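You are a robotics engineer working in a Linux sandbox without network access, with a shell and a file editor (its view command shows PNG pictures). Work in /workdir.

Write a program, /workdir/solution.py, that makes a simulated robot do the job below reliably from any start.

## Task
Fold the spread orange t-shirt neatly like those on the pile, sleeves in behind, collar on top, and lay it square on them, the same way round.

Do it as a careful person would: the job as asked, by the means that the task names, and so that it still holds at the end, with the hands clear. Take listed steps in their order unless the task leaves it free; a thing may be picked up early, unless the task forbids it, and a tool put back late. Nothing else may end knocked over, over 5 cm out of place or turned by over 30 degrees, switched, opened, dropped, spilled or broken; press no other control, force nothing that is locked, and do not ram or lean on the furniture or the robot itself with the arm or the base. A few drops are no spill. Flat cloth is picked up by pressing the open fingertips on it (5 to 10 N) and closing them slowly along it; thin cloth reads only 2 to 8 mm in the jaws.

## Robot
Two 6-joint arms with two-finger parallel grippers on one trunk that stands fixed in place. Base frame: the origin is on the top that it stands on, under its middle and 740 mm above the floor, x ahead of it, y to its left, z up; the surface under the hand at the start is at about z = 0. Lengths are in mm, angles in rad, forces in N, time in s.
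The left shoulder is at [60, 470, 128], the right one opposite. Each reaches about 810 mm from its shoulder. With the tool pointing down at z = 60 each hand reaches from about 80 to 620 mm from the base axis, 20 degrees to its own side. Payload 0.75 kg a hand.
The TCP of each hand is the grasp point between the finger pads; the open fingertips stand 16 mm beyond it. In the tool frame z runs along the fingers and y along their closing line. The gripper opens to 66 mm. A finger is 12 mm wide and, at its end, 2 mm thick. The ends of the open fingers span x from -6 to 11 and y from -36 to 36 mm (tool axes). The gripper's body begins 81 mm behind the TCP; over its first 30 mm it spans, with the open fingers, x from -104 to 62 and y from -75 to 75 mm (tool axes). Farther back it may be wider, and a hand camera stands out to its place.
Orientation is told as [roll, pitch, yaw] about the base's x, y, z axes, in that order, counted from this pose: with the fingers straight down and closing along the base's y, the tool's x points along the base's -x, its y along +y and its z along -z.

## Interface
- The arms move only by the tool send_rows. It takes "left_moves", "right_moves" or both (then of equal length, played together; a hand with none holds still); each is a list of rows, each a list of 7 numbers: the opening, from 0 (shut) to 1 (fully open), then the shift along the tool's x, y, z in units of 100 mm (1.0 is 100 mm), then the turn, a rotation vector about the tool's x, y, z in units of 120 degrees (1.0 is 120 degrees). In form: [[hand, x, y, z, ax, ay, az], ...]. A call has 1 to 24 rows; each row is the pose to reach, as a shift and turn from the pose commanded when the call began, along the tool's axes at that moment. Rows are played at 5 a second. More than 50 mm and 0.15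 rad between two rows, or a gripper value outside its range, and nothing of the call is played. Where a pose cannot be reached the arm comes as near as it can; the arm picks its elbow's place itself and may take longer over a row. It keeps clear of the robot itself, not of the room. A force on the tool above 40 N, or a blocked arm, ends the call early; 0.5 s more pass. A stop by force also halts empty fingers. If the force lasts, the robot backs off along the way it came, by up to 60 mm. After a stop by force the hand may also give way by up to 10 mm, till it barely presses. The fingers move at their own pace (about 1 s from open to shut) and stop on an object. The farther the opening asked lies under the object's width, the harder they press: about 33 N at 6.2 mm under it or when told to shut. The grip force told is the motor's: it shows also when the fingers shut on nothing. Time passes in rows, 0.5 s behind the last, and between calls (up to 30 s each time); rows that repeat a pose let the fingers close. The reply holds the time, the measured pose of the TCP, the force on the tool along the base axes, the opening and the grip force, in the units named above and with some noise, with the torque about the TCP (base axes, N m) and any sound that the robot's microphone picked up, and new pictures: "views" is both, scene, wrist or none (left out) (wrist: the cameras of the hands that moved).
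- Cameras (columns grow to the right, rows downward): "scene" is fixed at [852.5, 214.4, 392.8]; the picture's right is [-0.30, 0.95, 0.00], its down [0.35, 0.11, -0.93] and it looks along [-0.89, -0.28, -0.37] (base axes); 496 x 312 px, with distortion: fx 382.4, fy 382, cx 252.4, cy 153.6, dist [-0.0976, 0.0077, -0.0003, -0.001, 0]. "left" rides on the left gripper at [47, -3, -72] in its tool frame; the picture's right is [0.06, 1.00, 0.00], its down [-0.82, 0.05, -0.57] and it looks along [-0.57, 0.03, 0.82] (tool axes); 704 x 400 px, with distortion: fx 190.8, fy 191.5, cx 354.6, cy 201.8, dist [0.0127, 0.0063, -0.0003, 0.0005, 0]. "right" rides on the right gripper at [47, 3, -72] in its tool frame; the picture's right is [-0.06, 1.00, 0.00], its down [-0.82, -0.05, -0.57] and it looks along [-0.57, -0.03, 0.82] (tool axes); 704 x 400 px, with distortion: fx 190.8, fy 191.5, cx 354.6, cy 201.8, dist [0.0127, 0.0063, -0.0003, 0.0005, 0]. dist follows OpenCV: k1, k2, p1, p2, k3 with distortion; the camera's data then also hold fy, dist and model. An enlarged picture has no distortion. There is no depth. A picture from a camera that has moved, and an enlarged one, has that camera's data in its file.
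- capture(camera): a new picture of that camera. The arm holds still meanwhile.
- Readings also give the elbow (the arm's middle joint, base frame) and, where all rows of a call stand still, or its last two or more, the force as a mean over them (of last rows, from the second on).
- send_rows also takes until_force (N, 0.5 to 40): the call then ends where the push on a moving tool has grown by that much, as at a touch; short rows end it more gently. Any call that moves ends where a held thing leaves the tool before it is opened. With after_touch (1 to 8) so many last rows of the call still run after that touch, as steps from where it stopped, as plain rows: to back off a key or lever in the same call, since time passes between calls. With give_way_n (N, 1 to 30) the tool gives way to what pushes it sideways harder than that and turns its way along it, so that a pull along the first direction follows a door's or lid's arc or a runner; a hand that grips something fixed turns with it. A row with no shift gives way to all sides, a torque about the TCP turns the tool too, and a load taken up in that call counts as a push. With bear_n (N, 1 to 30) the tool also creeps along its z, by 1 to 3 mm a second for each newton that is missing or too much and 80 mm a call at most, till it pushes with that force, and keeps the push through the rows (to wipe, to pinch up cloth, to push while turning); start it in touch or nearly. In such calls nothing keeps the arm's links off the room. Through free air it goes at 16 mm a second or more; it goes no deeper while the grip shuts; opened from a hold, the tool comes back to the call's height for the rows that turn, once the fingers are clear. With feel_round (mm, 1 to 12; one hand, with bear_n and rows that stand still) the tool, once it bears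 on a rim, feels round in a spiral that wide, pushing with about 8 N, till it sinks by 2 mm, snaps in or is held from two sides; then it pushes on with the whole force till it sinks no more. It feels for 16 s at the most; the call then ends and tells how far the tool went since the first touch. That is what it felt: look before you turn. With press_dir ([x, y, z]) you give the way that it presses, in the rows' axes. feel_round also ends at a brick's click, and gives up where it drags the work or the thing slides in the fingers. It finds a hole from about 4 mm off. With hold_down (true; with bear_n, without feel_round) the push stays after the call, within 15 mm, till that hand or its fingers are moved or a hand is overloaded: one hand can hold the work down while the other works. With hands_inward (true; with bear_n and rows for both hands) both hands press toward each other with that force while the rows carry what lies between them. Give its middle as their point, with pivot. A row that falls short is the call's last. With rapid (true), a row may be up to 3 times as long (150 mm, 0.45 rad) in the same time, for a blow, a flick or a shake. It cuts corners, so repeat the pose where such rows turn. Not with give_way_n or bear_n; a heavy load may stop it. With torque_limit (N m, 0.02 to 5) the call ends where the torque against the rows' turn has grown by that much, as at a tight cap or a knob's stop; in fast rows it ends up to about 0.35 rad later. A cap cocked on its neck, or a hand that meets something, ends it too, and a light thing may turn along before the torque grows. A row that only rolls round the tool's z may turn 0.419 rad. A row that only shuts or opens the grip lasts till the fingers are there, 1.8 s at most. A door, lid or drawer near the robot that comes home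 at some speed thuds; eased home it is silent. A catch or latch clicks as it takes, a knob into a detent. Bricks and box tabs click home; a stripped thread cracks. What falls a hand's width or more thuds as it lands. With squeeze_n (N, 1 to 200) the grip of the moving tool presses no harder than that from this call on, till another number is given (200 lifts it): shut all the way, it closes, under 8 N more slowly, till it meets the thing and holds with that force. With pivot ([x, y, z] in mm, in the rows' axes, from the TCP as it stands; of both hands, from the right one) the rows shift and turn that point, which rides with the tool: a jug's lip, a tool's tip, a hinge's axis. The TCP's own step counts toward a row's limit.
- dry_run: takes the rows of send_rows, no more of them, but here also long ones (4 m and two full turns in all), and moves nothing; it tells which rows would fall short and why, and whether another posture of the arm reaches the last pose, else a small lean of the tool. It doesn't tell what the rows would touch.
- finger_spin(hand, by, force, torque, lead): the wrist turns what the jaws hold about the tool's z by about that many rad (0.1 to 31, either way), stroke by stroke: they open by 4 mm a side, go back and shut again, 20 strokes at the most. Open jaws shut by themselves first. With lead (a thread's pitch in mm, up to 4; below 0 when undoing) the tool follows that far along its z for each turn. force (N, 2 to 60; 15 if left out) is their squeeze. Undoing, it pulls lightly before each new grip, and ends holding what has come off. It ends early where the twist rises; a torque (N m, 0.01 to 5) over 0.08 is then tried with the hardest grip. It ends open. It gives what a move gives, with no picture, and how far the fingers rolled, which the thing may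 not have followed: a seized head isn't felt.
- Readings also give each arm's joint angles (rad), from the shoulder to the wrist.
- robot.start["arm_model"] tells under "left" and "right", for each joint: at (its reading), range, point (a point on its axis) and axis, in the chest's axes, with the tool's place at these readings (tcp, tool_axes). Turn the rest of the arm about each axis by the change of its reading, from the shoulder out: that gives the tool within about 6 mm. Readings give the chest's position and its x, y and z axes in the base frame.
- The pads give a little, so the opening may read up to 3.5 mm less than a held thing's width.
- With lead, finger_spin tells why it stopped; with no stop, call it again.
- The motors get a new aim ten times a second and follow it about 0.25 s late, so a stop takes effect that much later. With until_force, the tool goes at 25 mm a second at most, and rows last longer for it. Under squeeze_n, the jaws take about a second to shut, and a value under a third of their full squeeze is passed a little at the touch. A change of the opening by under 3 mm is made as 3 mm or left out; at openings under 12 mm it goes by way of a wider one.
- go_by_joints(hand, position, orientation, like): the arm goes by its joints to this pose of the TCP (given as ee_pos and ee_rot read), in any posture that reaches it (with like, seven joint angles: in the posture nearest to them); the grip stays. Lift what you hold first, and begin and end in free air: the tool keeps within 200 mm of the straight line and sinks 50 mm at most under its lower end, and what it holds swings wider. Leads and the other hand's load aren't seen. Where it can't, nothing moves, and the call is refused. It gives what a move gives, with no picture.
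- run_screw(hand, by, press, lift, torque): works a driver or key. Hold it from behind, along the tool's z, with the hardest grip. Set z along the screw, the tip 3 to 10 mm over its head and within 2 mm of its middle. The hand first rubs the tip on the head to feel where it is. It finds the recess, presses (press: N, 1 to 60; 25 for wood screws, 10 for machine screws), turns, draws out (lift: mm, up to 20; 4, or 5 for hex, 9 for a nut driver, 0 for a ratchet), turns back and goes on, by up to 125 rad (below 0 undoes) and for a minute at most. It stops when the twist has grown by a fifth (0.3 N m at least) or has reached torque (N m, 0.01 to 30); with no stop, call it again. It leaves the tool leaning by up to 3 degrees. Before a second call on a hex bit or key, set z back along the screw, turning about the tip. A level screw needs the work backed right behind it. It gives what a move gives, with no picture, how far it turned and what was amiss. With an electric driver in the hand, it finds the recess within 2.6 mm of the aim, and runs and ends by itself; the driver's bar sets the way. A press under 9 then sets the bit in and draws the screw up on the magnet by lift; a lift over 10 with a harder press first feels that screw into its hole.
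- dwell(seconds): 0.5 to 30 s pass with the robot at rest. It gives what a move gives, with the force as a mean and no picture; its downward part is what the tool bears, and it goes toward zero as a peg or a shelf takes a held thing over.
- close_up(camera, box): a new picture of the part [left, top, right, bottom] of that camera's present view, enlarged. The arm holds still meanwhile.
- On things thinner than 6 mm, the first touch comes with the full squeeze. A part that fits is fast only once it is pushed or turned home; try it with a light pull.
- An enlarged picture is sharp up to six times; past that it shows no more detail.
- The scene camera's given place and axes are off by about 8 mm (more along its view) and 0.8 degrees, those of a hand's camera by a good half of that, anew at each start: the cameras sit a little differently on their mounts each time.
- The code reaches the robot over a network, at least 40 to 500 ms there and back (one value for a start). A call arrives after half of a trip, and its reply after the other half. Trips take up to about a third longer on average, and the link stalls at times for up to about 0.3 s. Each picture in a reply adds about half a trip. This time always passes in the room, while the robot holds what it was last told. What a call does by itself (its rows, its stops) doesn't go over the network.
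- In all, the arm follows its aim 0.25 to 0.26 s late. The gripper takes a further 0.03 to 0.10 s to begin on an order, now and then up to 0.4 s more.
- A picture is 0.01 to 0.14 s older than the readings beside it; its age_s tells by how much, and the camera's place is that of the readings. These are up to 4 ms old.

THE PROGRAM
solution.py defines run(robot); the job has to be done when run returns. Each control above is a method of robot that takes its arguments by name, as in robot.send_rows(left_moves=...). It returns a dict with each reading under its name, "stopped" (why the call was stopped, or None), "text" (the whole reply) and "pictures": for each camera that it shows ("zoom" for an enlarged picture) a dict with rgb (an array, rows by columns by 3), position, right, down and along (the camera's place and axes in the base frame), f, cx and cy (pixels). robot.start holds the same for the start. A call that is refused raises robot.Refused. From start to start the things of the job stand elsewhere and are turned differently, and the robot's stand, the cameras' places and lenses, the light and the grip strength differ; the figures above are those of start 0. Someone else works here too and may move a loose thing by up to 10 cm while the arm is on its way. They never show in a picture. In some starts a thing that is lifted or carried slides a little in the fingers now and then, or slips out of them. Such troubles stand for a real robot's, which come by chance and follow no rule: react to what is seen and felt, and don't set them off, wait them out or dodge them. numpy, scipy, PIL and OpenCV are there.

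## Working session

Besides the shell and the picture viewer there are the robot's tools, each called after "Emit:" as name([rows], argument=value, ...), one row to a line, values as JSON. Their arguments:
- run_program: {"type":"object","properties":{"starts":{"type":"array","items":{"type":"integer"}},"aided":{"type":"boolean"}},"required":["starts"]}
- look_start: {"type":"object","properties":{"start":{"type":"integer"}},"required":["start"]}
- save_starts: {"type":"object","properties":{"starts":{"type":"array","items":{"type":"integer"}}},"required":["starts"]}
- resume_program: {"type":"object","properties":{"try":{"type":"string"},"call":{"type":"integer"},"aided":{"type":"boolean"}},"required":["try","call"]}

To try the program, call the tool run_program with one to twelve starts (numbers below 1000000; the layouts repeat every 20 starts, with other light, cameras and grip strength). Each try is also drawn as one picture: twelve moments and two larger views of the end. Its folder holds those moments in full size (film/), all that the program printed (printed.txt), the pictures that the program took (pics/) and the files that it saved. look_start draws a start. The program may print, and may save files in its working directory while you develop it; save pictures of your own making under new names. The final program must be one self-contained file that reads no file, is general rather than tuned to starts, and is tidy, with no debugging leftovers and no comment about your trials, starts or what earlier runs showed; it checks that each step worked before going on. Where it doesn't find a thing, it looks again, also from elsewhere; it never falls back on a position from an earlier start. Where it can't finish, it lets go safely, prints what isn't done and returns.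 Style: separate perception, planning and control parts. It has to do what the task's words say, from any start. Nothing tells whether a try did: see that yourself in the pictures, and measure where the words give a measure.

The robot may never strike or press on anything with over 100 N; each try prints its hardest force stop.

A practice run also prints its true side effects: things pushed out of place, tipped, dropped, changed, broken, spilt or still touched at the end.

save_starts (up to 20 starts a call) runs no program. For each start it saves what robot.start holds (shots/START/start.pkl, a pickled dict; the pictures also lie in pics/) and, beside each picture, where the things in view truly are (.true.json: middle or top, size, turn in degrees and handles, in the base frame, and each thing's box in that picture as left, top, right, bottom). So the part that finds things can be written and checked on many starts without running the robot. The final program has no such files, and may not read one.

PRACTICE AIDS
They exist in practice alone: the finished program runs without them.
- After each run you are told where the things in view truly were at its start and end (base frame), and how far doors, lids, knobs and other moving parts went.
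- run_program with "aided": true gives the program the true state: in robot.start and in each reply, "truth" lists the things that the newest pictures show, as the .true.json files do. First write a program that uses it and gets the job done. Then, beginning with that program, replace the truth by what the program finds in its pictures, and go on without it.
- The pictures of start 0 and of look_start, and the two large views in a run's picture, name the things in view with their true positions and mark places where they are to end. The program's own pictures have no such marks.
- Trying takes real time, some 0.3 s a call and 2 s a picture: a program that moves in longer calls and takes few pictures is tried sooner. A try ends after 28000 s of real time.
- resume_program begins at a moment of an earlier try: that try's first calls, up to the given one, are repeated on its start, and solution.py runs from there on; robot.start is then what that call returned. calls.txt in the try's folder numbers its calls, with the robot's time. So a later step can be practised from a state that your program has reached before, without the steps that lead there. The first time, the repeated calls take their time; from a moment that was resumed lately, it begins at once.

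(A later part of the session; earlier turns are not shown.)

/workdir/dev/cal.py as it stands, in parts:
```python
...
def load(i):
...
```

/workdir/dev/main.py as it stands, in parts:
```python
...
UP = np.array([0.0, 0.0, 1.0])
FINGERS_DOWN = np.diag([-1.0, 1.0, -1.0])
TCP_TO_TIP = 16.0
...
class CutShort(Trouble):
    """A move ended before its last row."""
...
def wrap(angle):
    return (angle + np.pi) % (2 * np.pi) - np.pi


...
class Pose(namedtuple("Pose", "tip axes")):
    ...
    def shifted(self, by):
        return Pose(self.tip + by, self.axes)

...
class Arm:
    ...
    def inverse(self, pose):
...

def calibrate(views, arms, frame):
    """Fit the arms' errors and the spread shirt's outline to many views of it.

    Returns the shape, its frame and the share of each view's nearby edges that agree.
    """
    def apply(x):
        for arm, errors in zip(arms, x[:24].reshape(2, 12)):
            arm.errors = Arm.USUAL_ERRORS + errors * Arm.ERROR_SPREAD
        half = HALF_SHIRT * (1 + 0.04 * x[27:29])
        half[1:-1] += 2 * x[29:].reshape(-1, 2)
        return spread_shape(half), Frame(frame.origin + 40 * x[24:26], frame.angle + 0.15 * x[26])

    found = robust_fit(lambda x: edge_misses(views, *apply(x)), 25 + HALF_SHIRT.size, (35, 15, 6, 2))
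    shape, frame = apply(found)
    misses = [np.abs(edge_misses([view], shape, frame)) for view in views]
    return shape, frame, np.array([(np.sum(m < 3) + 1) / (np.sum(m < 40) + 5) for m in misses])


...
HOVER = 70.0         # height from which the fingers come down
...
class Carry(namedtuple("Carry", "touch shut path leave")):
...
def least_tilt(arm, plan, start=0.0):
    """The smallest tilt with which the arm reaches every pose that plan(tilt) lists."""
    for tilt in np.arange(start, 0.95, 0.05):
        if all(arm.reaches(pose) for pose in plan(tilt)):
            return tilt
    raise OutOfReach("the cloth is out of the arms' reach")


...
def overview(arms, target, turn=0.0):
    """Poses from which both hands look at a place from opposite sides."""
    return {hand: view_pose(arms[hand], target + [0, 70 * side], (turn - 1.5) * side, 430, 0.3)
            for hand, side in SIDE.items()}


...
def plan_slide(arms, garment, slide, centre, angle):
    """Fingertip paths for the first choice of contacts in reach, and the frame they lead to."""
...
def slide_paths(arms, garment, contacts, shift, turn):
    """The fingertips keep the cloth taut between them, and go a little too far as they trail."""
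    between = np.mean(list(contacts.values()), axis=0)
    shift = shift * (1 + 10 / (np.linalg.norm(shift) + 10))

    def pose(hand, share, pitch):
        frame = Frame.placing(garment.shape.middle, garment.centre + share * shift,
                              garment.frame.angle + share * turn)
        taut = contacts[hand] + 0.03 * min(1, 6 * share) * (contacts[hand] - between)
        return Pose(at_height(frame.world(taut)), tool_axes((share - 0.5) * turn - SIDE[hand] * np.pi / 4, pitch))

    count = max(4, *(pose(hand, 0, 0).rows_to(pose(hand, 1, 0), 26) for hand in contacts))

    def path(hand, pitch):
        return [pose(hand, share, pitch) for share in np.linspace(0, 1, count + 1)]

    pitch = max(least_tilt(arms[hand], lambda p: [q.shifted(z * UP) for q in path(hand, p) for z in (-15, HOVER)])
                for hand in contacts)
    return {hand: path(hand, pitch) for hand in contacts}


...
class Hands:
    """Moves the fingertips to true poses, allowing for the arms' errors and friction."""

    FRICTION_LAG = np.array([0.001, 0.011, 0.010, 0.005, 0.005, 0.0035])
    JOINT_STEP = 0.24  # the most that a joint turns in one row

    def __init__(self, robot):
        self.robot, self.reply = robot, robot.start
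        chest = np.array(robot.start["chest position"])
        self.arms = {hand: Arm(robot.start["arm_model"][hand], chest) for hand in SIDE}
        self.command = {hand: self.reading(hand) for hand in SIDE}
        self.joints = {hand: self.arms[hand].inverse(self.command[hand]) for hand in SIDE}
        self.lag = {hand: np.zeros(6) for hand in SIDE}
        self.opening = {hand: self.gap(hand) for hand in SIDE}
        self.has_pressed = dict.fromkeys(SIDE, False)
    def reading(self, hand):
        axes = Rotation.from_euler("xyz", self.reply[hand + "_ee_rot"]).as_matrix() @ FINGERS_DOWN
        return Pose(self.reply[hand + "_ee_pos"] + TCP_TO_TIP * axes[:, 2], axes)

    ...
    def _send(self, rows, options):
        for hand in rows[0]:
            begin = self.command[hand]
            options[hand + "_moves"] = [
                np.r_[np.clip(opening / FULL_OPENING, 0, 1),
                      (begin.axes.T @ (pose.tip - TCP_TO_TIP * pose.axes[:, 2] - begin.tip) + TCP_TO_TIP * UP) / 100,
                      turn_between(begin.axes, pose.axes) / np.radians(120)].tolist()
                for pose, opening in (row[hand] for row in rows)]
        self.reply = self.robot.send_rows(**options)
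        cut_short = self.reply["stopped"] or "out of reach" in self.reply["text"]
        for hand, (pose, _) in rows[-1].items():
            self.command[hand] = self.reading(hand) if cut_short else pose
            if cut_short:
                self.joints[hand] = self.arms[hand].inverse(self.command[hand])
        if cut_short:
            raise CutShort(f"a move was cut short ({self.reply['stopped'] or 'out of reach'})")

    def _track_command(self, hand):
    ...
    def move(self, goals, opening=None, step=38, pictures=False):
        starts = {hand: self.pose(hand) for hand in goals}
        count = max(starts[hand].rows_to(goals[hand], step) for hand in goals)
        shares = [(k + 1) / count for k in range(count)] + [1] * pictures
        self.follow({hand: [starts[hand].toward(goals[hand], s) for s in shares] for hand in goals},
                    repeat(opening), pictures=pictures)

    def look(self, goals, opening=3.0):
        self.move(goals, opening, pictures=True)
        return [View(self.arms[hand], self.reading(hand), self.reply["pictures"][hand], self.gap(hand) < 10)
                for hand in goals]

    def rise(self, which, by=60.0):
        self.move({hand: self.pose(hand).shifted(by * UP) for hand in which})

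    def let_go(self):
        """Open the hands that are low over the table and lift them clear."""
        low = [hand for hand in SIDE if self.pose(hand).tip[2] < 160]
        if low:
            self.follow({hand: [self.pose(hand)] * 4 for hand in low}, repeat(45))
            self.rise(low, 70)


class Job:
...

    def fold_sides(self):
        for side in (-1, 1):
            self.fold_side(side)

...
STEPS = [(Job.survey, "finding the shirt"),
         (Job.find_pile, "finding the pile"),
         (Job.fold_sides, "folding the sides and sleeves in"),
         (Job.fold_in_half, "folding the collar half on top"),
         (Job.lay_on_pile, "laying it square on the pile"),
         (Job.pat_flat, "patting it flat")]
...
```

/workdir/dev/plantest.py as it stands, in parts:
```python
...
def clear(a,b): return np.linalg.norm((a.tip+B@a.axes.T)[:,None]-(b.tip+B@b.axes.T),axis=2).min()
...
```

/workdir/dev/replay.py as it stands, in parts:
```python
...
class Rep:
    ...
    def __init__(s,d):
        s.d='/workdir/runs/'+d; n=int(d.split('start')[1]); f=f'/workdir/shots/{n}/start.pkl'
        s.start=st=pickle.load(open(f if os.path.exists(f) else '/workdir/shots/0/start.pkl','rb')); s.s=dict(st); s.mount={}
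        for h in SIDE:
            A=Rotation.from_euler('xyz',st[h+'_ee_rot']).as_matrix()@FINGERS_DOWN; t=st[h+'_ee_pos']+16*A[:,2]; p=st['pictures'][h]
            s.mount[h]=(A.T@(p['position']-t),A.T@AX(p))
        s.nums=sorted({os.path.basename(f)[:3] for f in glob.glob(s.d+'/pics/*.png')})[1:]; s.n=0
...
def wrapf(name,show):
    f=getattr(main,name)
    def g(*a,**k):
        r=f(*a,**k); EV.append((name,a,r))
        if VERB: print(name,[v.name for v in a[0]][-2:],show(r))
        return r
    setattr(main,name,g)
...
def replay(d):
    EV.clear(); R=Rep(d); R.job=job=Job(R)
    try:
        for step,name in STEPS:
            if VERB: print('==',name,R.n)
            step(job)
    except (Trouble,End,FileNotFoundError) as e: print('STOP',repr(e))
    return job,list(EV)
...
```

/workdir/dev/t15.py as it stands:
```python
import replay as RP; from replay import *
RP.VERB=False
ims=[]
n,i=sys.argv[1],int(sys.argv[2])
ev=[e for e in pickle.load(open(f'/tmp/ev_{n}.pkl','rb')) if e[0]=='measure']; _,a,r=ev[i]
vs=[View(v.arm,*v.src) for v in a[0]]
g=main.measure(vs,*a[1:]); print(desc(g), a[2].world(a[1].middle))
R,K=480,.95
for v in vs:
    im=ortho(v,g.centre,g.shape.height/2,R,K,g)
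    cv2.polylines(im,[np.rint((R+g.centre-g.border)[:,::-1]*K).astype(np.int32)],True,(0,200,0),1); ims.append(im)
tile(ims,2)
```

Emit:
resume_program(try="058_start1015", call=14)

```text
start 1015: the program ran to its end; ended at 46 s after 1 calls; force stops 0; side effects: crew tee is still touched; picture: runs/062_start1015/film.png
truly, at the start (base frame, mm): orange t-shirt middle [353.0, 155.0, 2.0], its own corners (two of the hem, then the upper outer ends) [[564.0, 347.0, 2.0], [602.0, 17.0, 2.0], [268.0, -109.0, 3.0], [210.0, 393.0, 3.0]], the middle of its top edge [151.0, 132.0, 2.0], 100% lying open; folded orange t-shirt middle [437.0, -297.0, 31.0], turned 91.0 degrees; folded orange t-shirt middle [439.0, -300.0, 10.0], turned 89.0 degrees
truly, at the end (base frame, mm): orange t-shirt middle [310.0, 60.0, 2.0], its own corners (two of the hem, then the upper outer ends) [[490.0, -156.0, 2.0], [158.0, -181.0, 2.0], [55.0, 155.0, 2.0], [551.0, 192.0, 3.0]], the middle of its top edge [302.0, 258.0, 2.0], 100% lying open; folded orange t-shirt middle [437.0, -297.0, 31.0], turned 91.0 degrees; folded orange t-shirt middle [439.0, -300.0, 10.0], turned 89.0 degrees
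t: 46.1
left_ee_pos: [387.5, 215.2, 21.0]
left_ee_rot: [0.066, -0.532, -1.714]
left_force: [-3.6, 1.3, 3.8]
left_wrist_torque: [0.01, 0.13, 0.05]
left_finger_gap: 66.1
left_finger_force: 0.4
left_joint angles: [0.435, 0.293, 0.0, 2.03, -2.377, -0.738, 1.321]
left_elbow: [191.1, 409.2, 397.8]
right_ee_pos: [191.1, -51.0, 20.7]
right_ee_rot: [-0.028, -0.579, -0.089]
right_force: [1.4, -3.9, 5.4]
right_wrist_torque: [-0.06, -0.03, 0.12]
right_finger_gap: 65.8
right_finger_force: 0.1
right_joint angles: [1.518, 0.487, 0.0, 1.717, -0.66, 1.096, 1.972]
right_elbow: [70.1, -277.0, 365.0]
left joints allow a turn about the tool's z of: [4.363, -1.745]
right joints allow a turn about the tool's z of: [1.047, -2.618]
chest position: [-0.1, -0.1, 127.9]
chest axes: [[1.0, 0.0, 0.0001], [0.0, 1.0, 0.0], [-0.0001, 0.0, 1.0]]
```

```bash
cd /workdir; cp dev/main.py solution.py
```

```text
(no output)
```

```bash
cd /workdir/dev; cat > t17.py <<'E'
import replay as RP; from replay import *
import traceback
RP.VERB=False
f=Hands._send; L=[]; SL=[]
def g(H,rows,o):
    who='/'.join(x.name for x in traceback.extract_stack()[3:-2] if x.name not in('<listcomp>','g','line_up','fold_sides','look','move'))
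    for h in rows[0]:
        b=min(H.arms[h].inverse(r[h][0])[4] for r in rows)
        if b<.24: L.append(f'{h[0]} {b:.2f} {who}')
    return f(H,rows,o)
Hands._send=g
ps=main.plan_slide
def ps1(*a):
    r=ps(*a); SL.append(a); return r
main.plan_slide=ps1
for d in sorted(os.listdir('/workdir/runs')):
    if d[:3] in sys.argv[1:]:
        L.clear(); RP.replay(d); print(d,L)
pickle.dump(SL,open('/tmp/slides_'+sys.argv[1]+'.pkl','wb'))
E
(OMP_NUM_THREADS=1 python3 t17.py 057 > /tmp/o1 &  OMP_NUM_THREADS=1 python3 t17.py 058 > /tmp/o2; wait); cat /tmp/o1 /tmp/o2
```

```text
057_start1001 ['l 0.10 fold_side/slide', 'l 0.24 fold_side/slide']
057_start1002 []
057_start1003 []
057_start1004 []
057_start1005 []
057_start1007 ['l 0.14 fold_side/slide']
057_start1008 []
057_start1009 []
057_start1010 []
057_start1011 []
057_start410 []
057_start506 []
058_start1012 []
058_start1013 []
058_start1014 []
STOP Trouble('the shirt has rucked up')
058_start1015 ['l 0.01 fold_side/slide', 'l 0.04 fold_side/slide']
058_start1016 []
058_start1017 []
058_start1018 ['l 0.20 fold_side/slide']
058_start1019 ['l 0.08 fold_side/slide', 'l 0.13 fold_side/slide']
058_start1020 []
058_start1026 []
058_start1030 []
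058_start1037 []
```

```bash
cd /workdir; cat > solution.py <<'E'
import numpy as np
def run(robot):
    r=robot.start; q=np.array(r["left_joint angles"]); w=lambda a:(a+np.pi)%(2*np.pi)-np.pi
    like=w(q*[1,1,1,1,1,-1,1]+[0,0,0,0,np.pi,0,np.pi])
    try:
        r=robot.go_by_joints(hand="left",position=list(r["left_ee_pos"]),orientation=list(r["left_ee_rot"]),like=like.tolist())
        print("\n".join(l for l in r["text"].split("\n") if not l.startswith(("right","chest"))))
    except robot.Refused as e: print("refused",e)
E
```

```text
(no output)
```

Emit:
resume_program(try="058_start1015", call=16)

```text
start 1015: the program ran to its end; ended at 56 s after 1 calls; force stops 0; side effects: none; picture: runs/063_start1015/film.png
truly, at the start (base frame, mm): orange t-shirt middle [353.0, 155.0, 2.0], its own corners (two of the hem, then the upper outer ends) [[564.0, 347.0, 2.0], [602.0, 17.0, 2.0], [268.0, -109.0, 3.0], [210.0, 393.0, 3.0]], the middle of its top edge [151.0, 132.0, 2.0], 100% lying open; folded orange t-shirt middle [437.0, -297.0, 31.0], turned 91.0 degrees; folded orange t-shirt middle [439.0, -300.0, 10.0], turned 89.0 degrees
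truly, at the end (base frame, mm): orange t-shirt middle [310.0, 60.0, 2.0], its own corners (two of the hem, then the upper outer ends) [[490.0, -156.0, 2.0], [158.0, -181.0, 2.0], [55.0, 155.0, 2.0], [551.0, 192.0, 2.0]], the middle of its top edge [301.0, 258.0, 2.0], 100% lying open; folded orange t-shirt middle [437.0, -297.0, 31.0], turned 91.0 degrees; folded orange t-shirt middle [439.0, -300.0, 10.0], turned 89.0 degrees
t: 55.6
left_ee_pos: [313.4, 245.0, 336.4]
left_ee_rot: [0.049, -0.302, -1.555]
left_force: [-2.1, 1.3, -1.9]
left_wrist_torque: [-0.07, -0.12, 0.05]
left_finger_gap: 4.5
left_finger_force: 0.1
left_joint angles: [0.6, -0.168, 0.0, 1.421, 0.216, 1.667, -0.904]
left_elbow: [67.1, 465.2, 433.8]
```

Emit:
resume_program(try="058_start1015", call=15)

```text
start 1015: the program ran to its end; ended at 51 s after 1 calls; force stops 0; side effects: none; picture: runs/064_start1015/film.png
truly, at the start (base frame, mm): orange t-shirt middle [353.0, 155.0, 2.0], its own corners (two of the hem, then the upper outer ends) [[564.0, 347.0, 2.0], [602.0, 17.0, 2.0], [268.0, -109.0, 3.0], [210.0, 393.0, 3.0]], the middle of its top edge [151.0, 132.0, 2.0], 100% lying open; folded orange t-shirt middle [437.0, -297.0, 31.0], turned 91.0 degrees; folded orange t-shirt middle [439.0, -300.0, 10.0], turned 89.0 degrees
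truly, at the end (base frame, mm): orange t-shirt middle [310.0, 60.0, 2.0], its own corners (two of the hem, then the upper outer ends) [[490.0, -156.0, 2.0], [158.0, -181.0, 2.0], [55.0, 155.0, 2.0], [551.0, 192.0, 2.0]], the middle of its top edge [301.0, 258.0, 2.0], 100% lying open; folded orange t-shirt middle [437.0, -297.0, 31.0], turned 91.0 degrees; folded orange t-shirt middle [439.0, -300.0, 10.0], turned 89.0 degrees
t: 51.4
left_ee_pos: [383.1, 217.1, 61.5]
left_ee_rot: [0.02, -0.508, -1.689]
left_force: [0.5, -0.1, -1.9]
left_wrist_torque: [0.07, -0.1, 0.02]
left_finger_gap: 65.8
left_finger_force: 0.0
left_joint angles: [0.442, 0.209, 0.0, 1.976, 0.635, 0.869, -1.642]
left_elbow: [169.1, 417.9, 409.0]
```

```bash
cd /workdir; cp dev/main.py solution.py
```

```text
(no output)
```

```bash
cd /workdir; python3 - <<'E'
s=open('dev/main.py').read()
def rep(old,new):
    global s
    assert s.count(old)==1,old; s=s.replace(old,new)
rep('''    JOINT_STEP = 0.24  # the most that a joint turns in one row
''','''    JOINT_STEP = 0.24  # the most that a joint turns in one row
    CLEAR = 160.0      # height above which a hand is well clear of the things on the table
''')
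rep('''        self.move(goals, opening, pictures=True)
        return [View''','''        self.move(goals, opening, pictures=True)
        for hand in goals:
            if self.reply[hand + "_joint angles"][5] < 0 and goals[hand].tip[2] > self.CLEAR:
                self._turn_wrist_back(hand)
                self.move(goals, pictures=True)
        return [View''')
rep('''    def rise(self, which''','''    def _turn_wrist_back(self, hand):
        """Leave the wrist's mirrored posture, for which the arm's errors are not known."""
        like = wrap(np.array(self.reply[hand + "_joint angles"]) * [1, 1, 1, 1, 1, -1, 1]
                    + [0, 0, 0, 0, np.pi, 0, np.pi])
        tip, axes = self.command[hand]
        self.reply = self.robot.go_by_joints(
            hand=hand, position=(tip - TCP_TO_TIP * axes[:, 2]).tolist(),
            orientation=Rotation.from_matrix(axes @ FINGERS_DOWN).as_euler("xyz").tolist(), like=like.tolist())
        if self.reply["stopped"]:
            self._restart_from_reading(hand)
            raise CutShort(f"a wrist did not turn back ({self.reply['stopped']})")

    def rise(self, which''')
rep('''self.pose(hand).tip[2] < 160]''','''self.pose(hand).tip[2] < self.CLEAR]''')
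rep('''        cut_short = self.reply["stopped"] or "out of reach" in self.reply["text"]
        for hand, (pose, _) in rows[-1].items():
            self.command[hand] = self.reading(hand) if cut_short else pose
            if cut_short:
                self.joints[hand] = self.arms[hand].inverse(self.command[hand])
        if cut_short:
            raise CutShort(f"a move was cut short ({self.reply['stopped'] or 'out of reach'})")
''','''        if self.reply["stopped"] or "out of reach" in self.reply["text"]:
            for hand in rows[0]:
                self._restart_from_reading(hand)
            raise CutShort(f"a move was cut short ({self.reply['stopped'] or 'out of reach'})")
        self.command.update({hand: pose for hand, (pose, _) in rows[-1].items()})

    def _restart_from_reading(self, hand):
        self.command[hand] = self.reading(hand)
        self.joints[hand] = self.arms[hand].inverse(self.command[hand])
''')
open('solution.py','w').write(s)
rep('''    pitch = max(least_tilt(arms[hand], lambda p: [q.shifted(z * UP) for q in path(hand, p) for z in (-15, HOVER)])
                for hand in contacts)
    return {hand: path(hand, pitch) for hand in contacts}
''','''    def swept(hand, pitch):
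        return [step.shifted(z * UP) for step in path(hand, pitch) for z in (-15, HOVER)]

    # The hands press along one direction in their tool axes, so their pitches are kept alike.
    most = max(least_tilt(arms[hand], lambda p: swept(hand, p)) for hand in contacts)
    return {hand: path(hand, most - least_tilt(arms[hand], lambda less: swept(hand, most - less)))
            for hand in contacts}
''')
open('dev/main.py','w').write(s)
E
cd dev; cat > t18.py <<'E'
from replay import *
np.set_printoptions(precision=2)
for k in ('057','058'):
  for a in pickle.load(open(f'/tmp/slides_{k}.pkl','rb')):
    if a[1].shape.is_packet: continue
    P,_=main.plan_slide(*a)
    pit={h:round(float(np.arccos(-p[0].axes[2,2])),2) for h,p in P.items()}
    if pit['left']!=pit['right']: print(len(a[1].shape.folded),pit,{h:round(min(a[0][h].inverse(q)[4]-a[0][h].errors[4] for q in p),2) for h,p in P.items()})
E
python3 t18.py
```

```text
0 {'left': 0.35, 'right': 0.5} {'left': np.float64(0.33), 'right': np.float64(0.37)}
0 {'left': 0.35, 'right': 0.4} {'left': np.float64(0.36), 'right': np.float64(0.49)}
0 {'left': 0.35, 'right': 0.5} {'left': np.float64(0.37), 'right': np.float64(0.37)}
0 {'left': 0.4, 'right': 0.45} {'left': np.float64(0.32), 'right': np.float64(0.41)}
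0 {'left': 0.3, 'right': 0.55} {'left': np.float64(0.37), 'right': np.float64(0.34)}
0 {'left': 0.35, 'right': 0.45} {'left': np.float64(0.36), 'right': np.float64(0.43)}
0 {'left': 0.4, 'right': 0.55} {'left': np.float64(0.32), 'right': np.float64(0.31)}
```

Emit:
run_program(starts=[1015], aided=true)

```text
start 1015: the program ran to its end; ended at 222 s after 90 calls; force stops 0; side effects: none; picture: runs/065_start1015/film.png
truly, at the start (base frame, mm): orange t-shirt middle [353.0, 155.0, 2.0], its own corners (two of the hem, then the upper outer ends) [[564.0, 347.0, 2.0], [602.0, 17.0, 2.0], [268.0, -109.0, 3.0], [210.0, 393.0, 3.0]], the middle of its top edge [151.0, 132.0, 2.0], 100% lying open; folded orange t-shirt middle [437.0, -297.0, 31.0], turned 91.0 degrees; folded orange t-shirt middle [439.0, -300.0, 10.0], turned 89.0 degrees
truly, at the end (base frame, mm): orange t-shirt middle [449.0, -296.0, 53.0], its own corners (two of the hem, then the upper outer ends) [[347.0, -345.0, 44.0], [339.0, -252.0, 51.0], [436.0, -325.0, 52.0], [455.0, -300.0, 47.0]], the middle of its top edge [349.0, -302.0, 53.0], 27% lying open; folded orange t-shirt middle [437.0, -298.0, 31.0], turned 91.0 degrees; folded orange t-shirt middle [439.0, -300.0, 10.0], turned 89.0 degrees
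The shirt lies folded on the pile.
```

```bash
cd /workdir; cp dev/main.py solution.py; cp dev/main.py dev/main_066.py; grep -B1 -A2 joints runs/065_start1015/calls.txt; awk 'length>120' solution.py
```

```text
(no output)
```

```bash
cd /workdir; python3 - <<'E'
import pickle,json
AM=json.loads(json.dumps(pickle.load(open('shots/1015/start.pkl','rb'))['arm_model'],default=lambda a:a.tolist()))
open('solution.py','w').write(open('dev/main.py').read()+f'''
def run(robot):
    robot.start.setdefault("arm_model",{AM!r})
    H=Hands(robot); print(H.reply["left_joint angles"])
    g=overview(H.arms,np.array([310.,60])); v=H.look(g); print(H.reply["left_joint angles"],H.reading("left").tip,g["left"].tip,len(v))
''')
E
```

```text
(no output)
```

Emit:
resume_program(try="058_start1015", call=15)

```text
start 1015: the program ran to its end; ended at 57 s after 3 calls; force stops 0; side effects: none; picture: runs/066_start1015/film.png
truly, at the start (base frame, mm): orange t-shirt middle [353.0, 155.0, 2.0], its own corners (two of the hem, then the upper outer ends) [[564.0, 347.0, 2.0], [602.0, 17.0, 2.0], [268.0, -109.0, 3.0], [210.0, 393.0, 3.0]], the middle of its top edge [151.0, 132.0, 2.0], 100% lying open; folded orange t-shirt middle [437.0, -297.0, 31.0], turned 91.0 degrees; folded orange t-shirt middle [439.0, -300.0, 10.0], turned 89.0 degrees
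truly, at the end (base frame, mm): orange t-shirt middle [310.0, 60.0, 2.0], its own corners (two of the hem, then the upper outer ends) [[490.0, -156.0, 2.0], [158.0, -181.0, 2.0], [55.0, 155.0, 2.0], [551.0, 192.0, 2.0]], the middle of its top edge [301.0, 258.0, 2.0], 100% lying open; folded orange t-shirt middle [437.0, -297.0, 31.0], turned 91.0 degrees; folded orange t-shirt middle [439.0, -300.0, 10.0], turned 89.0 degrees
[0.436, 0.182, 0.0, 1.965, -2.492, -0.876, 1.489]
[0.607, -0.204, 0.0, 1.442, 0.222, 1.712, -0.838] [296.51031901 248.37334872 325.15916995] [301.95871147 243.39358654 322.82421255] 2
```

```bash
cd /workdir; cp dev/main.py solution.py; tail -3 runs/066_start1015/calls.txt
```

```text
16 50.9 s send_rows
17 55.8 s go_by_joints
18 56.8 s send_rows
```

Emit:
run_program(starts=[2015,2035,2001,2007,2019,2018,2005,2009,2014,2000,2006,2004])

```text
start 2015: the program ran to its end; ended at 212 s after 86 calls; force stops 0; side effects: none; picture: runs/067_start2015/film.png
truly, at the start (base frame, mm): orange t-shirt middle [353.0, 155.0, 2.0], its own corners (two of the hem, then the upper outer ends) [[564.0, 347.0, 2.0], [602.0, 17.0, 2.0], [268.0, -109.0, 3.0], [210.0, 393.0, 3.0]], the middle of its top edge [151.0, 132.0, 2.0], 100% lying open; folded orange t-shirt middle [437.0, -297.0, 31.0], turned 91.0 degrees; folded orange t-shirt middle [439.0, -300.0, 10.0], turned 89.0 degrees
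truly, at the end (base frame, mm): orange t-shirt middle [443.0, -303.0, 54.0], its own corners (two of the hem, then the upper outer ends) [[338.0, -329.0, 48.0], [333.0, -265.0, 53.0], [429.0, -336.0, 55.0], [436.0, -308.0, 49.0]], the middle of its top edge [342.0, -301.0, 56.0], 26% lying open; folded orange t-shirt middle [437.0, -297.0, 31.0], turned 91.0 degrees
The shirt lies folded on the pile.

start 2035: the program ran to its end; ended at 226 s after 86 calls; force stops 0; side effects: none; picture: runs/067_start2035/film.png
truly, at the start (base frame, mm): orange t-shirt middle [353.0, 155.0, 2.0], its own corners (two of the hem, then the upper outer ends) [[564.0, 347.0, 2.0], [602.0, 17.0, 2.0], [268.0, -109.0, 3.0], [210.0, 393.0, 3.0]], the middle of its top edge [151.0, 132.0, 2.0], 100% lying open; folded orange t-shirt middle [437.0, -297.0, 31.0], turned 91.0 degrees; folded orange t-shirt middle [439.0, -300.0, 10.0], turned 89.0 degrees
truly, at the end (base frame, mm): orange t-shirt middle [445.0, -300.0, 54.0], its own corners (two of the hem, then the upper outer ends) [[347.0, -340.0, 47.0], [349.0, -275.0, 53.0], [429.0, -327.0, 51.0], [444.0, -281.0, 46.0]], the middle of its top edge [341.0, -305.0, 49.0], 26% lying open; folded orange t-shirt middle [437.0, -302.0, 31.0], turned 91.0 degrees; folded orange t-shirt middle [439.0, -301.0, 10.0], turned 89.0 degrees
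The shirt lies folded on the pile.

start 2001: the program ran to its end; ended at 227 s after 89 calls; force stops 0; side effects: none; picture: runs/067_start2001/film.png
truly, at the start (base frame, mm): orange t-shirt middle [364.0, 116.0, 2.0], its own corners (two of the hem, then the upper outer ends) [[574.0, 309.0, 2.0], [613.0, -22.0, 2.0], [280.0, -147.0, 3.0], [220.0, 354.0, 3.0]], the middle of its top edge [163.0, 93.0, 2.0], 100% lying open; folded orange t-shirt middle [437.0, -297.0, 31.0], turned 91.0 degrees; folded orange t-shirt middle [439.0, -300.0, 10.0], turned 89.0 degrees
truly, at the end (base frame, mm): orange t-shirt middle [451.0, -301.0, 53.0], its own corners (two of the hem, then the upper outer ends) [[341.0, -330.0, 57.0], [346.0, -249.0, 52.0], [437.0, -326.0, 56.0], [457.0, -293.0, 46.0]], the middle of its top edge [351.0, -292.0, 56.0], 26% lying open; folded orange t-shirt middle [437.0, -297.0, 31.0], turned 91.0 degrees; folded orange t-shirt middle [439.0, -300.0, 10.0], turned 89.0 degrees
The shirt lies folded on the pile.

start 2007: the program ran to its end; ended at 227 s after 86 calls; force stops 0; side effects: none; picture: runs/067_start2007/film.png
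truly, at the start (base frame, mm): orange t-shirt middle [333.0, 154.0, 2.0], its own corners (two of the hem, then the upper outer ends) [[542.0, 348.0, 2.0], [583.0, 17.0, 2.0], [250.0, -110.0, 3.0], [188.0, 391.0, 3.0]], the middle of its top edge [132.0, 130.0, 2.0], 100% lying open; folded orange t-shirt middle [437.0, -297.0, 31.0], turned 91.0 degrees; folded orange t-shirt middle [439.0, -300.0, 10.0], turned 89.0 degrees
truly, at the end (base frame, mm): orange t-shirt middle [448.0, -301.0, 53.0], its own corners (two of the hem, then the upper outer ends) [[343.0, -344.0, 48.0], [344.0, -279.0, 54.0], [434.0, -324.0, 51.0], [422.0, -255.0, 51.0]], the middle of its top edge [349.0, -312.0, 57.0], 26% lying open; folded orange t-shirt middle [437.0, -297.0, 31.0], turned 91.0 degrees; folded orange t-shirt middle [439.0, -300.0, 10.0], turned 89.0 degrees
The shirt lies folded on the pile.

start 2019: the program ran to its end; ended at 235 s after 90 calls; force stops 0; side effects: none; picture: runs/067_start2019/film.png
truly, at the start (base frame, mm): orange t-shirt middle [363.0, 143.0, 2.0], its own corners (two of the hem, then the upper outer ends) [[578.0, 331.0, 2.0], [609.0, -1.0, 2.0], [272.0, -118.0, 3.0], [225.0, 384.0, 3.0]], the middle of its top edge [161.0, 125.0, 2.0], 100% lying open; folded orange t-shirt middle [437.0, -297.0, 31.0], turned 91.0 degrees; folded orange t-shirt middle [439.0, -300.0, 10.0], turned 89.0 degrees
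truly, at the end (base frame, mm): orange t-shirt middle [447.0, -296.0, 54.0], its own corners (two of the hem, then the upper outer ends) [[344.0, -324.0, 57.0], [340.0, -259.0, 52.0], [430.0, -323.0, 60.0], [460.0, -322.0, 52.0]], the middle of its top edge [345.0, -299.0, 57.0], 26% lying open; folded orange t-shirt middle [437.0, -298.0, 31.0], turned 91.0 degrees; folded orange t-shirt middle [439.0, -300.0, 10.0], turned 89.0 degrees
The shirt lies folded on the pile.

start 2018: the program ran to its end; ended at 271 s after 90 calls; force stops 0; side effects: none; picture: runs/067_start2018/film.png
truly, at the start (base frame, mm): orange t-shirt middle [374.0, 144.0, 2.0], its own corners (two of the hem, then the upper outer ends) [[609.0, 306.0, 2.0], [602.0, -27.0, 2.0], [254.0, -106.0, 3.0], [264.0, 399.0, 3.0]], the middle of its top edge [171.0, 148.0, 2.0], 100% lying open; folded orange t-shirt middle [437.0, -297.0, 31.0], turned 91.0 degrees; folded orange t-shirt middle [439.0, -300.0, 10.0], turned 89.0 degrees
truly, at the end (base frame, mm): orange t-shirt middle [443.0, -299.0, 53.0], its own corners (two of the hem, then the upper outer ends) [[339.0, -333.0, 50.0], [341.0, -278.0, 52.0], [427.0, -320.0, 52.0], [428.0, -283.0, 47.0]], the middle of its top edge [338.0, -305.0, 49.0], 26% lying open; folded orange t-shirt middle [437.0, -298.0, 31.0], turned 91.0 degrees; folded orange t-shirt middle [439.0, -300.0, 10.0], turned 89.0 degrees
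The shirt lies folded on the pile.

start 2005: the program ran to its end; ended at 214 s after 86 calls; force stops 0; side effects: none; picture: runs/067_start2005/film.png
truly, at the start (base frame, mm): orange t-shirt middle [352.0, 139.0, 2.0], its own corners (two of the hem, then the upper outer ends) [[577.0, 314.0, 2.0], [590.0, -18.0, 2.0], [247.0, -118.0, 3.0], [227.0, 386.0, 3.0]], the middle of its top edge [149.0, 131.0, 2.0], 100% lying open; folded orange t-shirt middle [437.0, -297.0, 31.0], turned 91.0 degrees; folded orange t-shirt middle [439.0, -300.0, 10.0], turned 89.0 degrees
truly, at the end (base frame, mm): orange t-shirt middle [445.0, -301.0, 53.0], its own corners (two of the hem, then the upper outer ends) [[343.0, -341.0, 48.0], [334.0, -257.0, 52.0], [433.0, -337.0, 54.0], [445.0, -275.0, 46.0]], the middle of its top edge [344.0, -303.0, 53.0], 27% lying open; folded orange t-shirt middle [437.0, -299.0, 31.0], turned 91.0 degrees; folded orange t-shirt middle [439.0, -300.0, 10.0], turned 89.0 degrees
The shirt lies folded on the pile.

start 2009: the program ran to its end; ended at 241 s after 91 calls; force stops 0; side effects: none; picture: runs/067_start2009/film.png
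truly, at the start (base frame, mm): orange t-shirt middle [331.0, 111.0, 2.0], its own corners (two of the hem, then the upper outer ends) [[539.0, 306.0, 2.0], [582.0, -24.0, 2.0], [250.0, -154.0, 3.0], [185.0, 347.0, 3.0]], the middle of its top edge [130.0, 85.0, 2.0], 100% lying open; folded orange t-shirt middle [437.0, -297.0, 31.0], turned 91.0 degrees; folded orange t-shirt middle [439.0, -300.0, 10.0], turned 89.0 degrees
truly, at the end (base frame, mm): orange t-shirt middle [443.0, -296.0, 53.0], its own corners (two of the hem, then the upper outer ends) [[338.0, -348.0, 50.0], [330.0, -260.0, 53.0], [424.0, -324.0, 51.0], [435.0, -266.0, 47.0]], the middle of its top edge [342.0, -310.0, 55.0], 27% lying open; folded orange t-shirt middle [437.0, -298.0, 31.0], turned 91.0 degrees
The shirt lies folded on the pile.

start 2014: the program ran to its end; ended at 227 s after 90 calls; force stops 0; side effects: none; picture: runs/067_start2014/film.png
truly, at the start (base frame, mm): orange t-shirt middle [367.0, 160.0, 2.0], its own corners (two of the hem, then the upper outer ends) [[615.0, 300.0, 2.0], [579.0, -31.0, 2.0], [225.0, -79.0, 3.0], [281.0, 423.0, 3.0]], the middle of its top edge [165.0, 182.0, 2.0], 100% lying open; folded orange t-shirt middle [437.0, -297.0, 31.0], turned 91.0 degrees; folded orange t-shirt middle [439.0, -300.0, 10.0], turned 89.0 degrees
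truly, at the end (base frame, mm): orange t-shirt middle [450.0, -300.0, 53.0], its own corners (two of the hem, then the upper outer ends) [[341.0, -337.0, 52.0], [346.0, -269.0, 52.0], [436.0, -332.0, 52.0], [445.0, -283.0, 46.0]], the middle of its top edge [346.0, -303.0, 49.0], 27% lying open; folded orange t-shirt middle [437.0, -297.0, 31.0], turned 91.0 degrees; folded orange t-shirt middle [439.0, -300.0, 10.0], turned 89.0 degrees
The shirt lies folded on the pile.

start 2000: the program ran to its end; ended at 228 s after 85 calls; force stops 0; side effects: none; picture: runs/067_start2000/film.png
truly, at the start (base frame, mm): orange t-shirt middle [374.0, 69.0, 2.0], its own corners (two of the hem, then the upper outer ends) [[608.0, 232.0, 2.0], [603.0, -101.0, 2.0], [255.0, -181.0, 3.0], [263.0, 323.0, 3.0]], the middle of its top edge [171.0, 72.0, 2.0], 100% lying open; folded orange t-shirt middle [437.0, -347.0, 31.0], turned 91.0 degrees; folded orange t-shirt middle [439.0, -350.0, 10.0], turned 89.0 degrees
truly, at the end (base frame, mm): orange t-shirt middle [447.0, -346.0, 53.0], its own corners (two of the hem, then the upper outer ends) [[346.0, -385.0, 44.0], [339.0, -305.0, 54.0], [431.0, -380.0, 58.0], [440.0, -344.0, 46.0]], the middle of its top edge [348.0, -354.0, 51.0], 27% lying open; folded orange t-shirt middle [437.0, -349.0, 31.0], turned 91.0 degrees; folded orange t-shirt middle [439.0, -350.0, 10.0], turned 89.0 degrees
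The shirt lies folded on the pile.

start 2006: the program ran to its end; ended at 51 s after 15 calls; force stops 0; side effects: none; picture: runs/067_start2006/film.png
truly, at the start (base frame, mm): orange t-shirt middle [390.0, 55.0, 2.0], its own corners (two of the hem, then the upper outer ends) [[623.0, 219.0, 2.0], [619.0, -114.0, 2.0], [272.0, -196.0, 3.0], [278.0, 309.0, 3.0]], the middle of its top edge [187.0, 58.0, 2.0], 100% lying open; folded orange t-shirt middle [437.0, -347.0, 31.0], turned 91.0 degrees; folded orange t-shirt middle [439.0, -350.0, 10.0], turned 89.0 degrees
truly, at the end (base frame, mm): orange t-shirt middle [313.0, 63.0, 2.0], its own corners (two of the hem, then the upper outer ends) [[498.0, -149.0, 2.0], [168.0, -178.0, 2.0], [53.0, 144.0, 2.0], [550.0, 204.0, 2.0]], the middle of its top edge [293.0, 259.0, 2.0], 100% lying open; folded orange t-shirt middle [437.0, -347.0, 31.0], turned 91.0 degrees; folded orange t-shirt middle [439.0, -350.0, 10.0], turned 89.0 degrees
Stopped: the shirt has rucked up. Not done: folding the sides and sleeves in, folding the collar half on top, laying it square on the pile, patting it flat.

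start 2004: the program ran to its end; ended at 249 s after 85 calls; force stops 0; side effects: none; picture: runs/067_start2004/film.png
truly, at the start (base frame, mm): orange t-shirt middle [351.0, 167.0, 2.0], its own corners (two of the hem, then the upper outer ends) [[605.0, 296.0, 2.0], [554.0, -33.0, 2.0], [198.0, -65.0, 3.0], [277.0, 434.0, 3.0]], the middle of its top edge [151.0, 198.0, 2.0], 100% lying open; folded orange t-shirt middle [437.0, -297.0, 31.0], turned 91.0 degrees; folded orange t-shirt middle [439.0, -300.0, 10.0], turned 89.0 degrees
truly, at the end (base frame, mm): orange t-shirt middle [444.0, -302.0, 52.0], its own corners (two of the hem, then the upper outer ends) [[343.0, -350.0, 52.0], [333.0, -266.0, 51.0], [432.0, -350.0, 58.0], [444.0, -311.0, 46.0]], the middle of its top edge [344.0, -312.0, 49.0], 29% lying open; folded orange t-shirt middle [437.0, -297.0, 31.0], turned 91.0 degrees; folded orange t-shirt middle [439.0, -300.0, 10.0], turned 89.0 degrees
The shirt lies folded on the pile.
```

Emit:
save_starts(starts=[2006])

```text
shots/2006: start.pkl, pics/000_scene.true.json, pics/000_right.true.json, pics/000_left.true.json
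```

```bash
cd /workdir/dev; python3 replay.py 067_start2006; python3 t15.py 067_start2006 -1
```

```text
== finding the shirt 0
== finding the pile 7
measure ['013_right', '014_right'] c [ 448.2 -348.1] a -179.8 WLH [175.9 225.2  36.3] misfit 16.0
measure ['013_right', '014_right'] c [ 441.9 -348.2] a 1.4 WLH [181.4 233.1  31.8] misfit 9.1
== folding the sides and sleeves in 10
still_there ['016_left', '016_right'] True
measure ['022_left', '022_right'] c [316.5  54.2] a -84.3 WLH [337.1 448.9   2.5] misfit 223.6
STOP Trouble('the shirt has rucked up')
c [316.5  54.2] a -84.3 WLH [337.1 448.9   2.5] misfit 223.6 [315.  55.]
```

View /tmp/a.png

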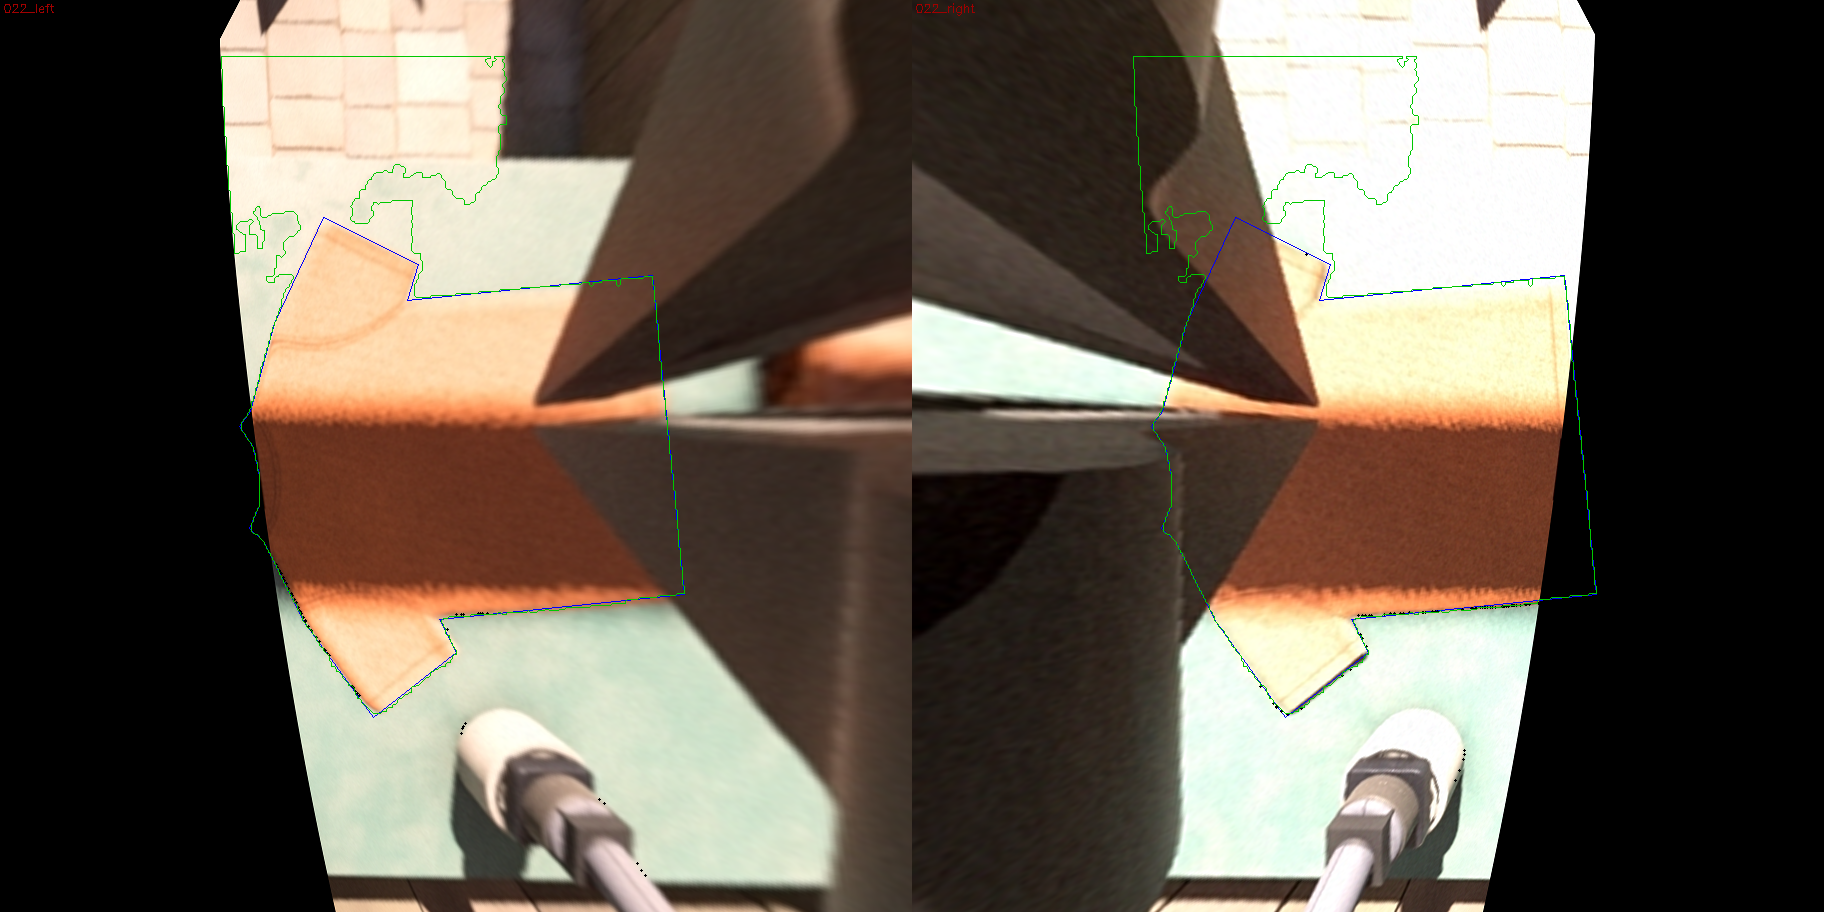

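```bash
cd /workdir/dev; mkdir -p /tmp/ds; cat > ds.py <<'E'
import replay as RP; from replay import *
RP.VERB=False
wrapf('calibrate',str); wrapf('search',str)
runs=[d for d in sorted(os.listdir('/workdir/runs')) if d[:3] in ('053','054','057','058','067')]
old=[d for d in sorted(os.listdir('/workdir/runs')) if '026'<=d[:3]<'053' and os.path.exists(f'/workdir/runs/{d}/pics/001_left.png')]
seen={d.split('start')[1] for d in runs}
for d in old[::-1]:
    if d.split('start')[1] not in seen: seen.add(d.split('start')[1]); runs.append(d)
print(len(runs))
for d in runs[int(sys.argv[1])::2]:
    if d[:3]<'053': RP.STEPS=STEPS[:2]
    try: job,ev=RP.replay(d)
    except Exception as e: print(d,repr(e)); continue
    out=[]
    for n,a,r in ev:
        vs=[(f'/workdir/runs/{d}/pics/{v.name}.png',v.arm,v.src[0],v.src[2]) for v in a[0]]
        out.append((n,vs,a[1:],r))
    pickle.dump((out,job.pile),open(f'/tmp/ds/{d}.pkl','wb'))
E
(OMP_NUM_THREADS=1 python3 ds.py 0 > /tmp/o1 &  OMP_NUM_THREADS=1 python3 ds.py 1 > /tmp/o2; wait); cat /tmp/o1 /tmp/o2 | sort | uniq -c; ls /tmp/ds | wc -l
```

```text
      2 108
      1 STOP End()
      1 STOP Trouble('the pile was lost from sight')
      2 STOP Trouble('the shirt has rucked up')
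108
```

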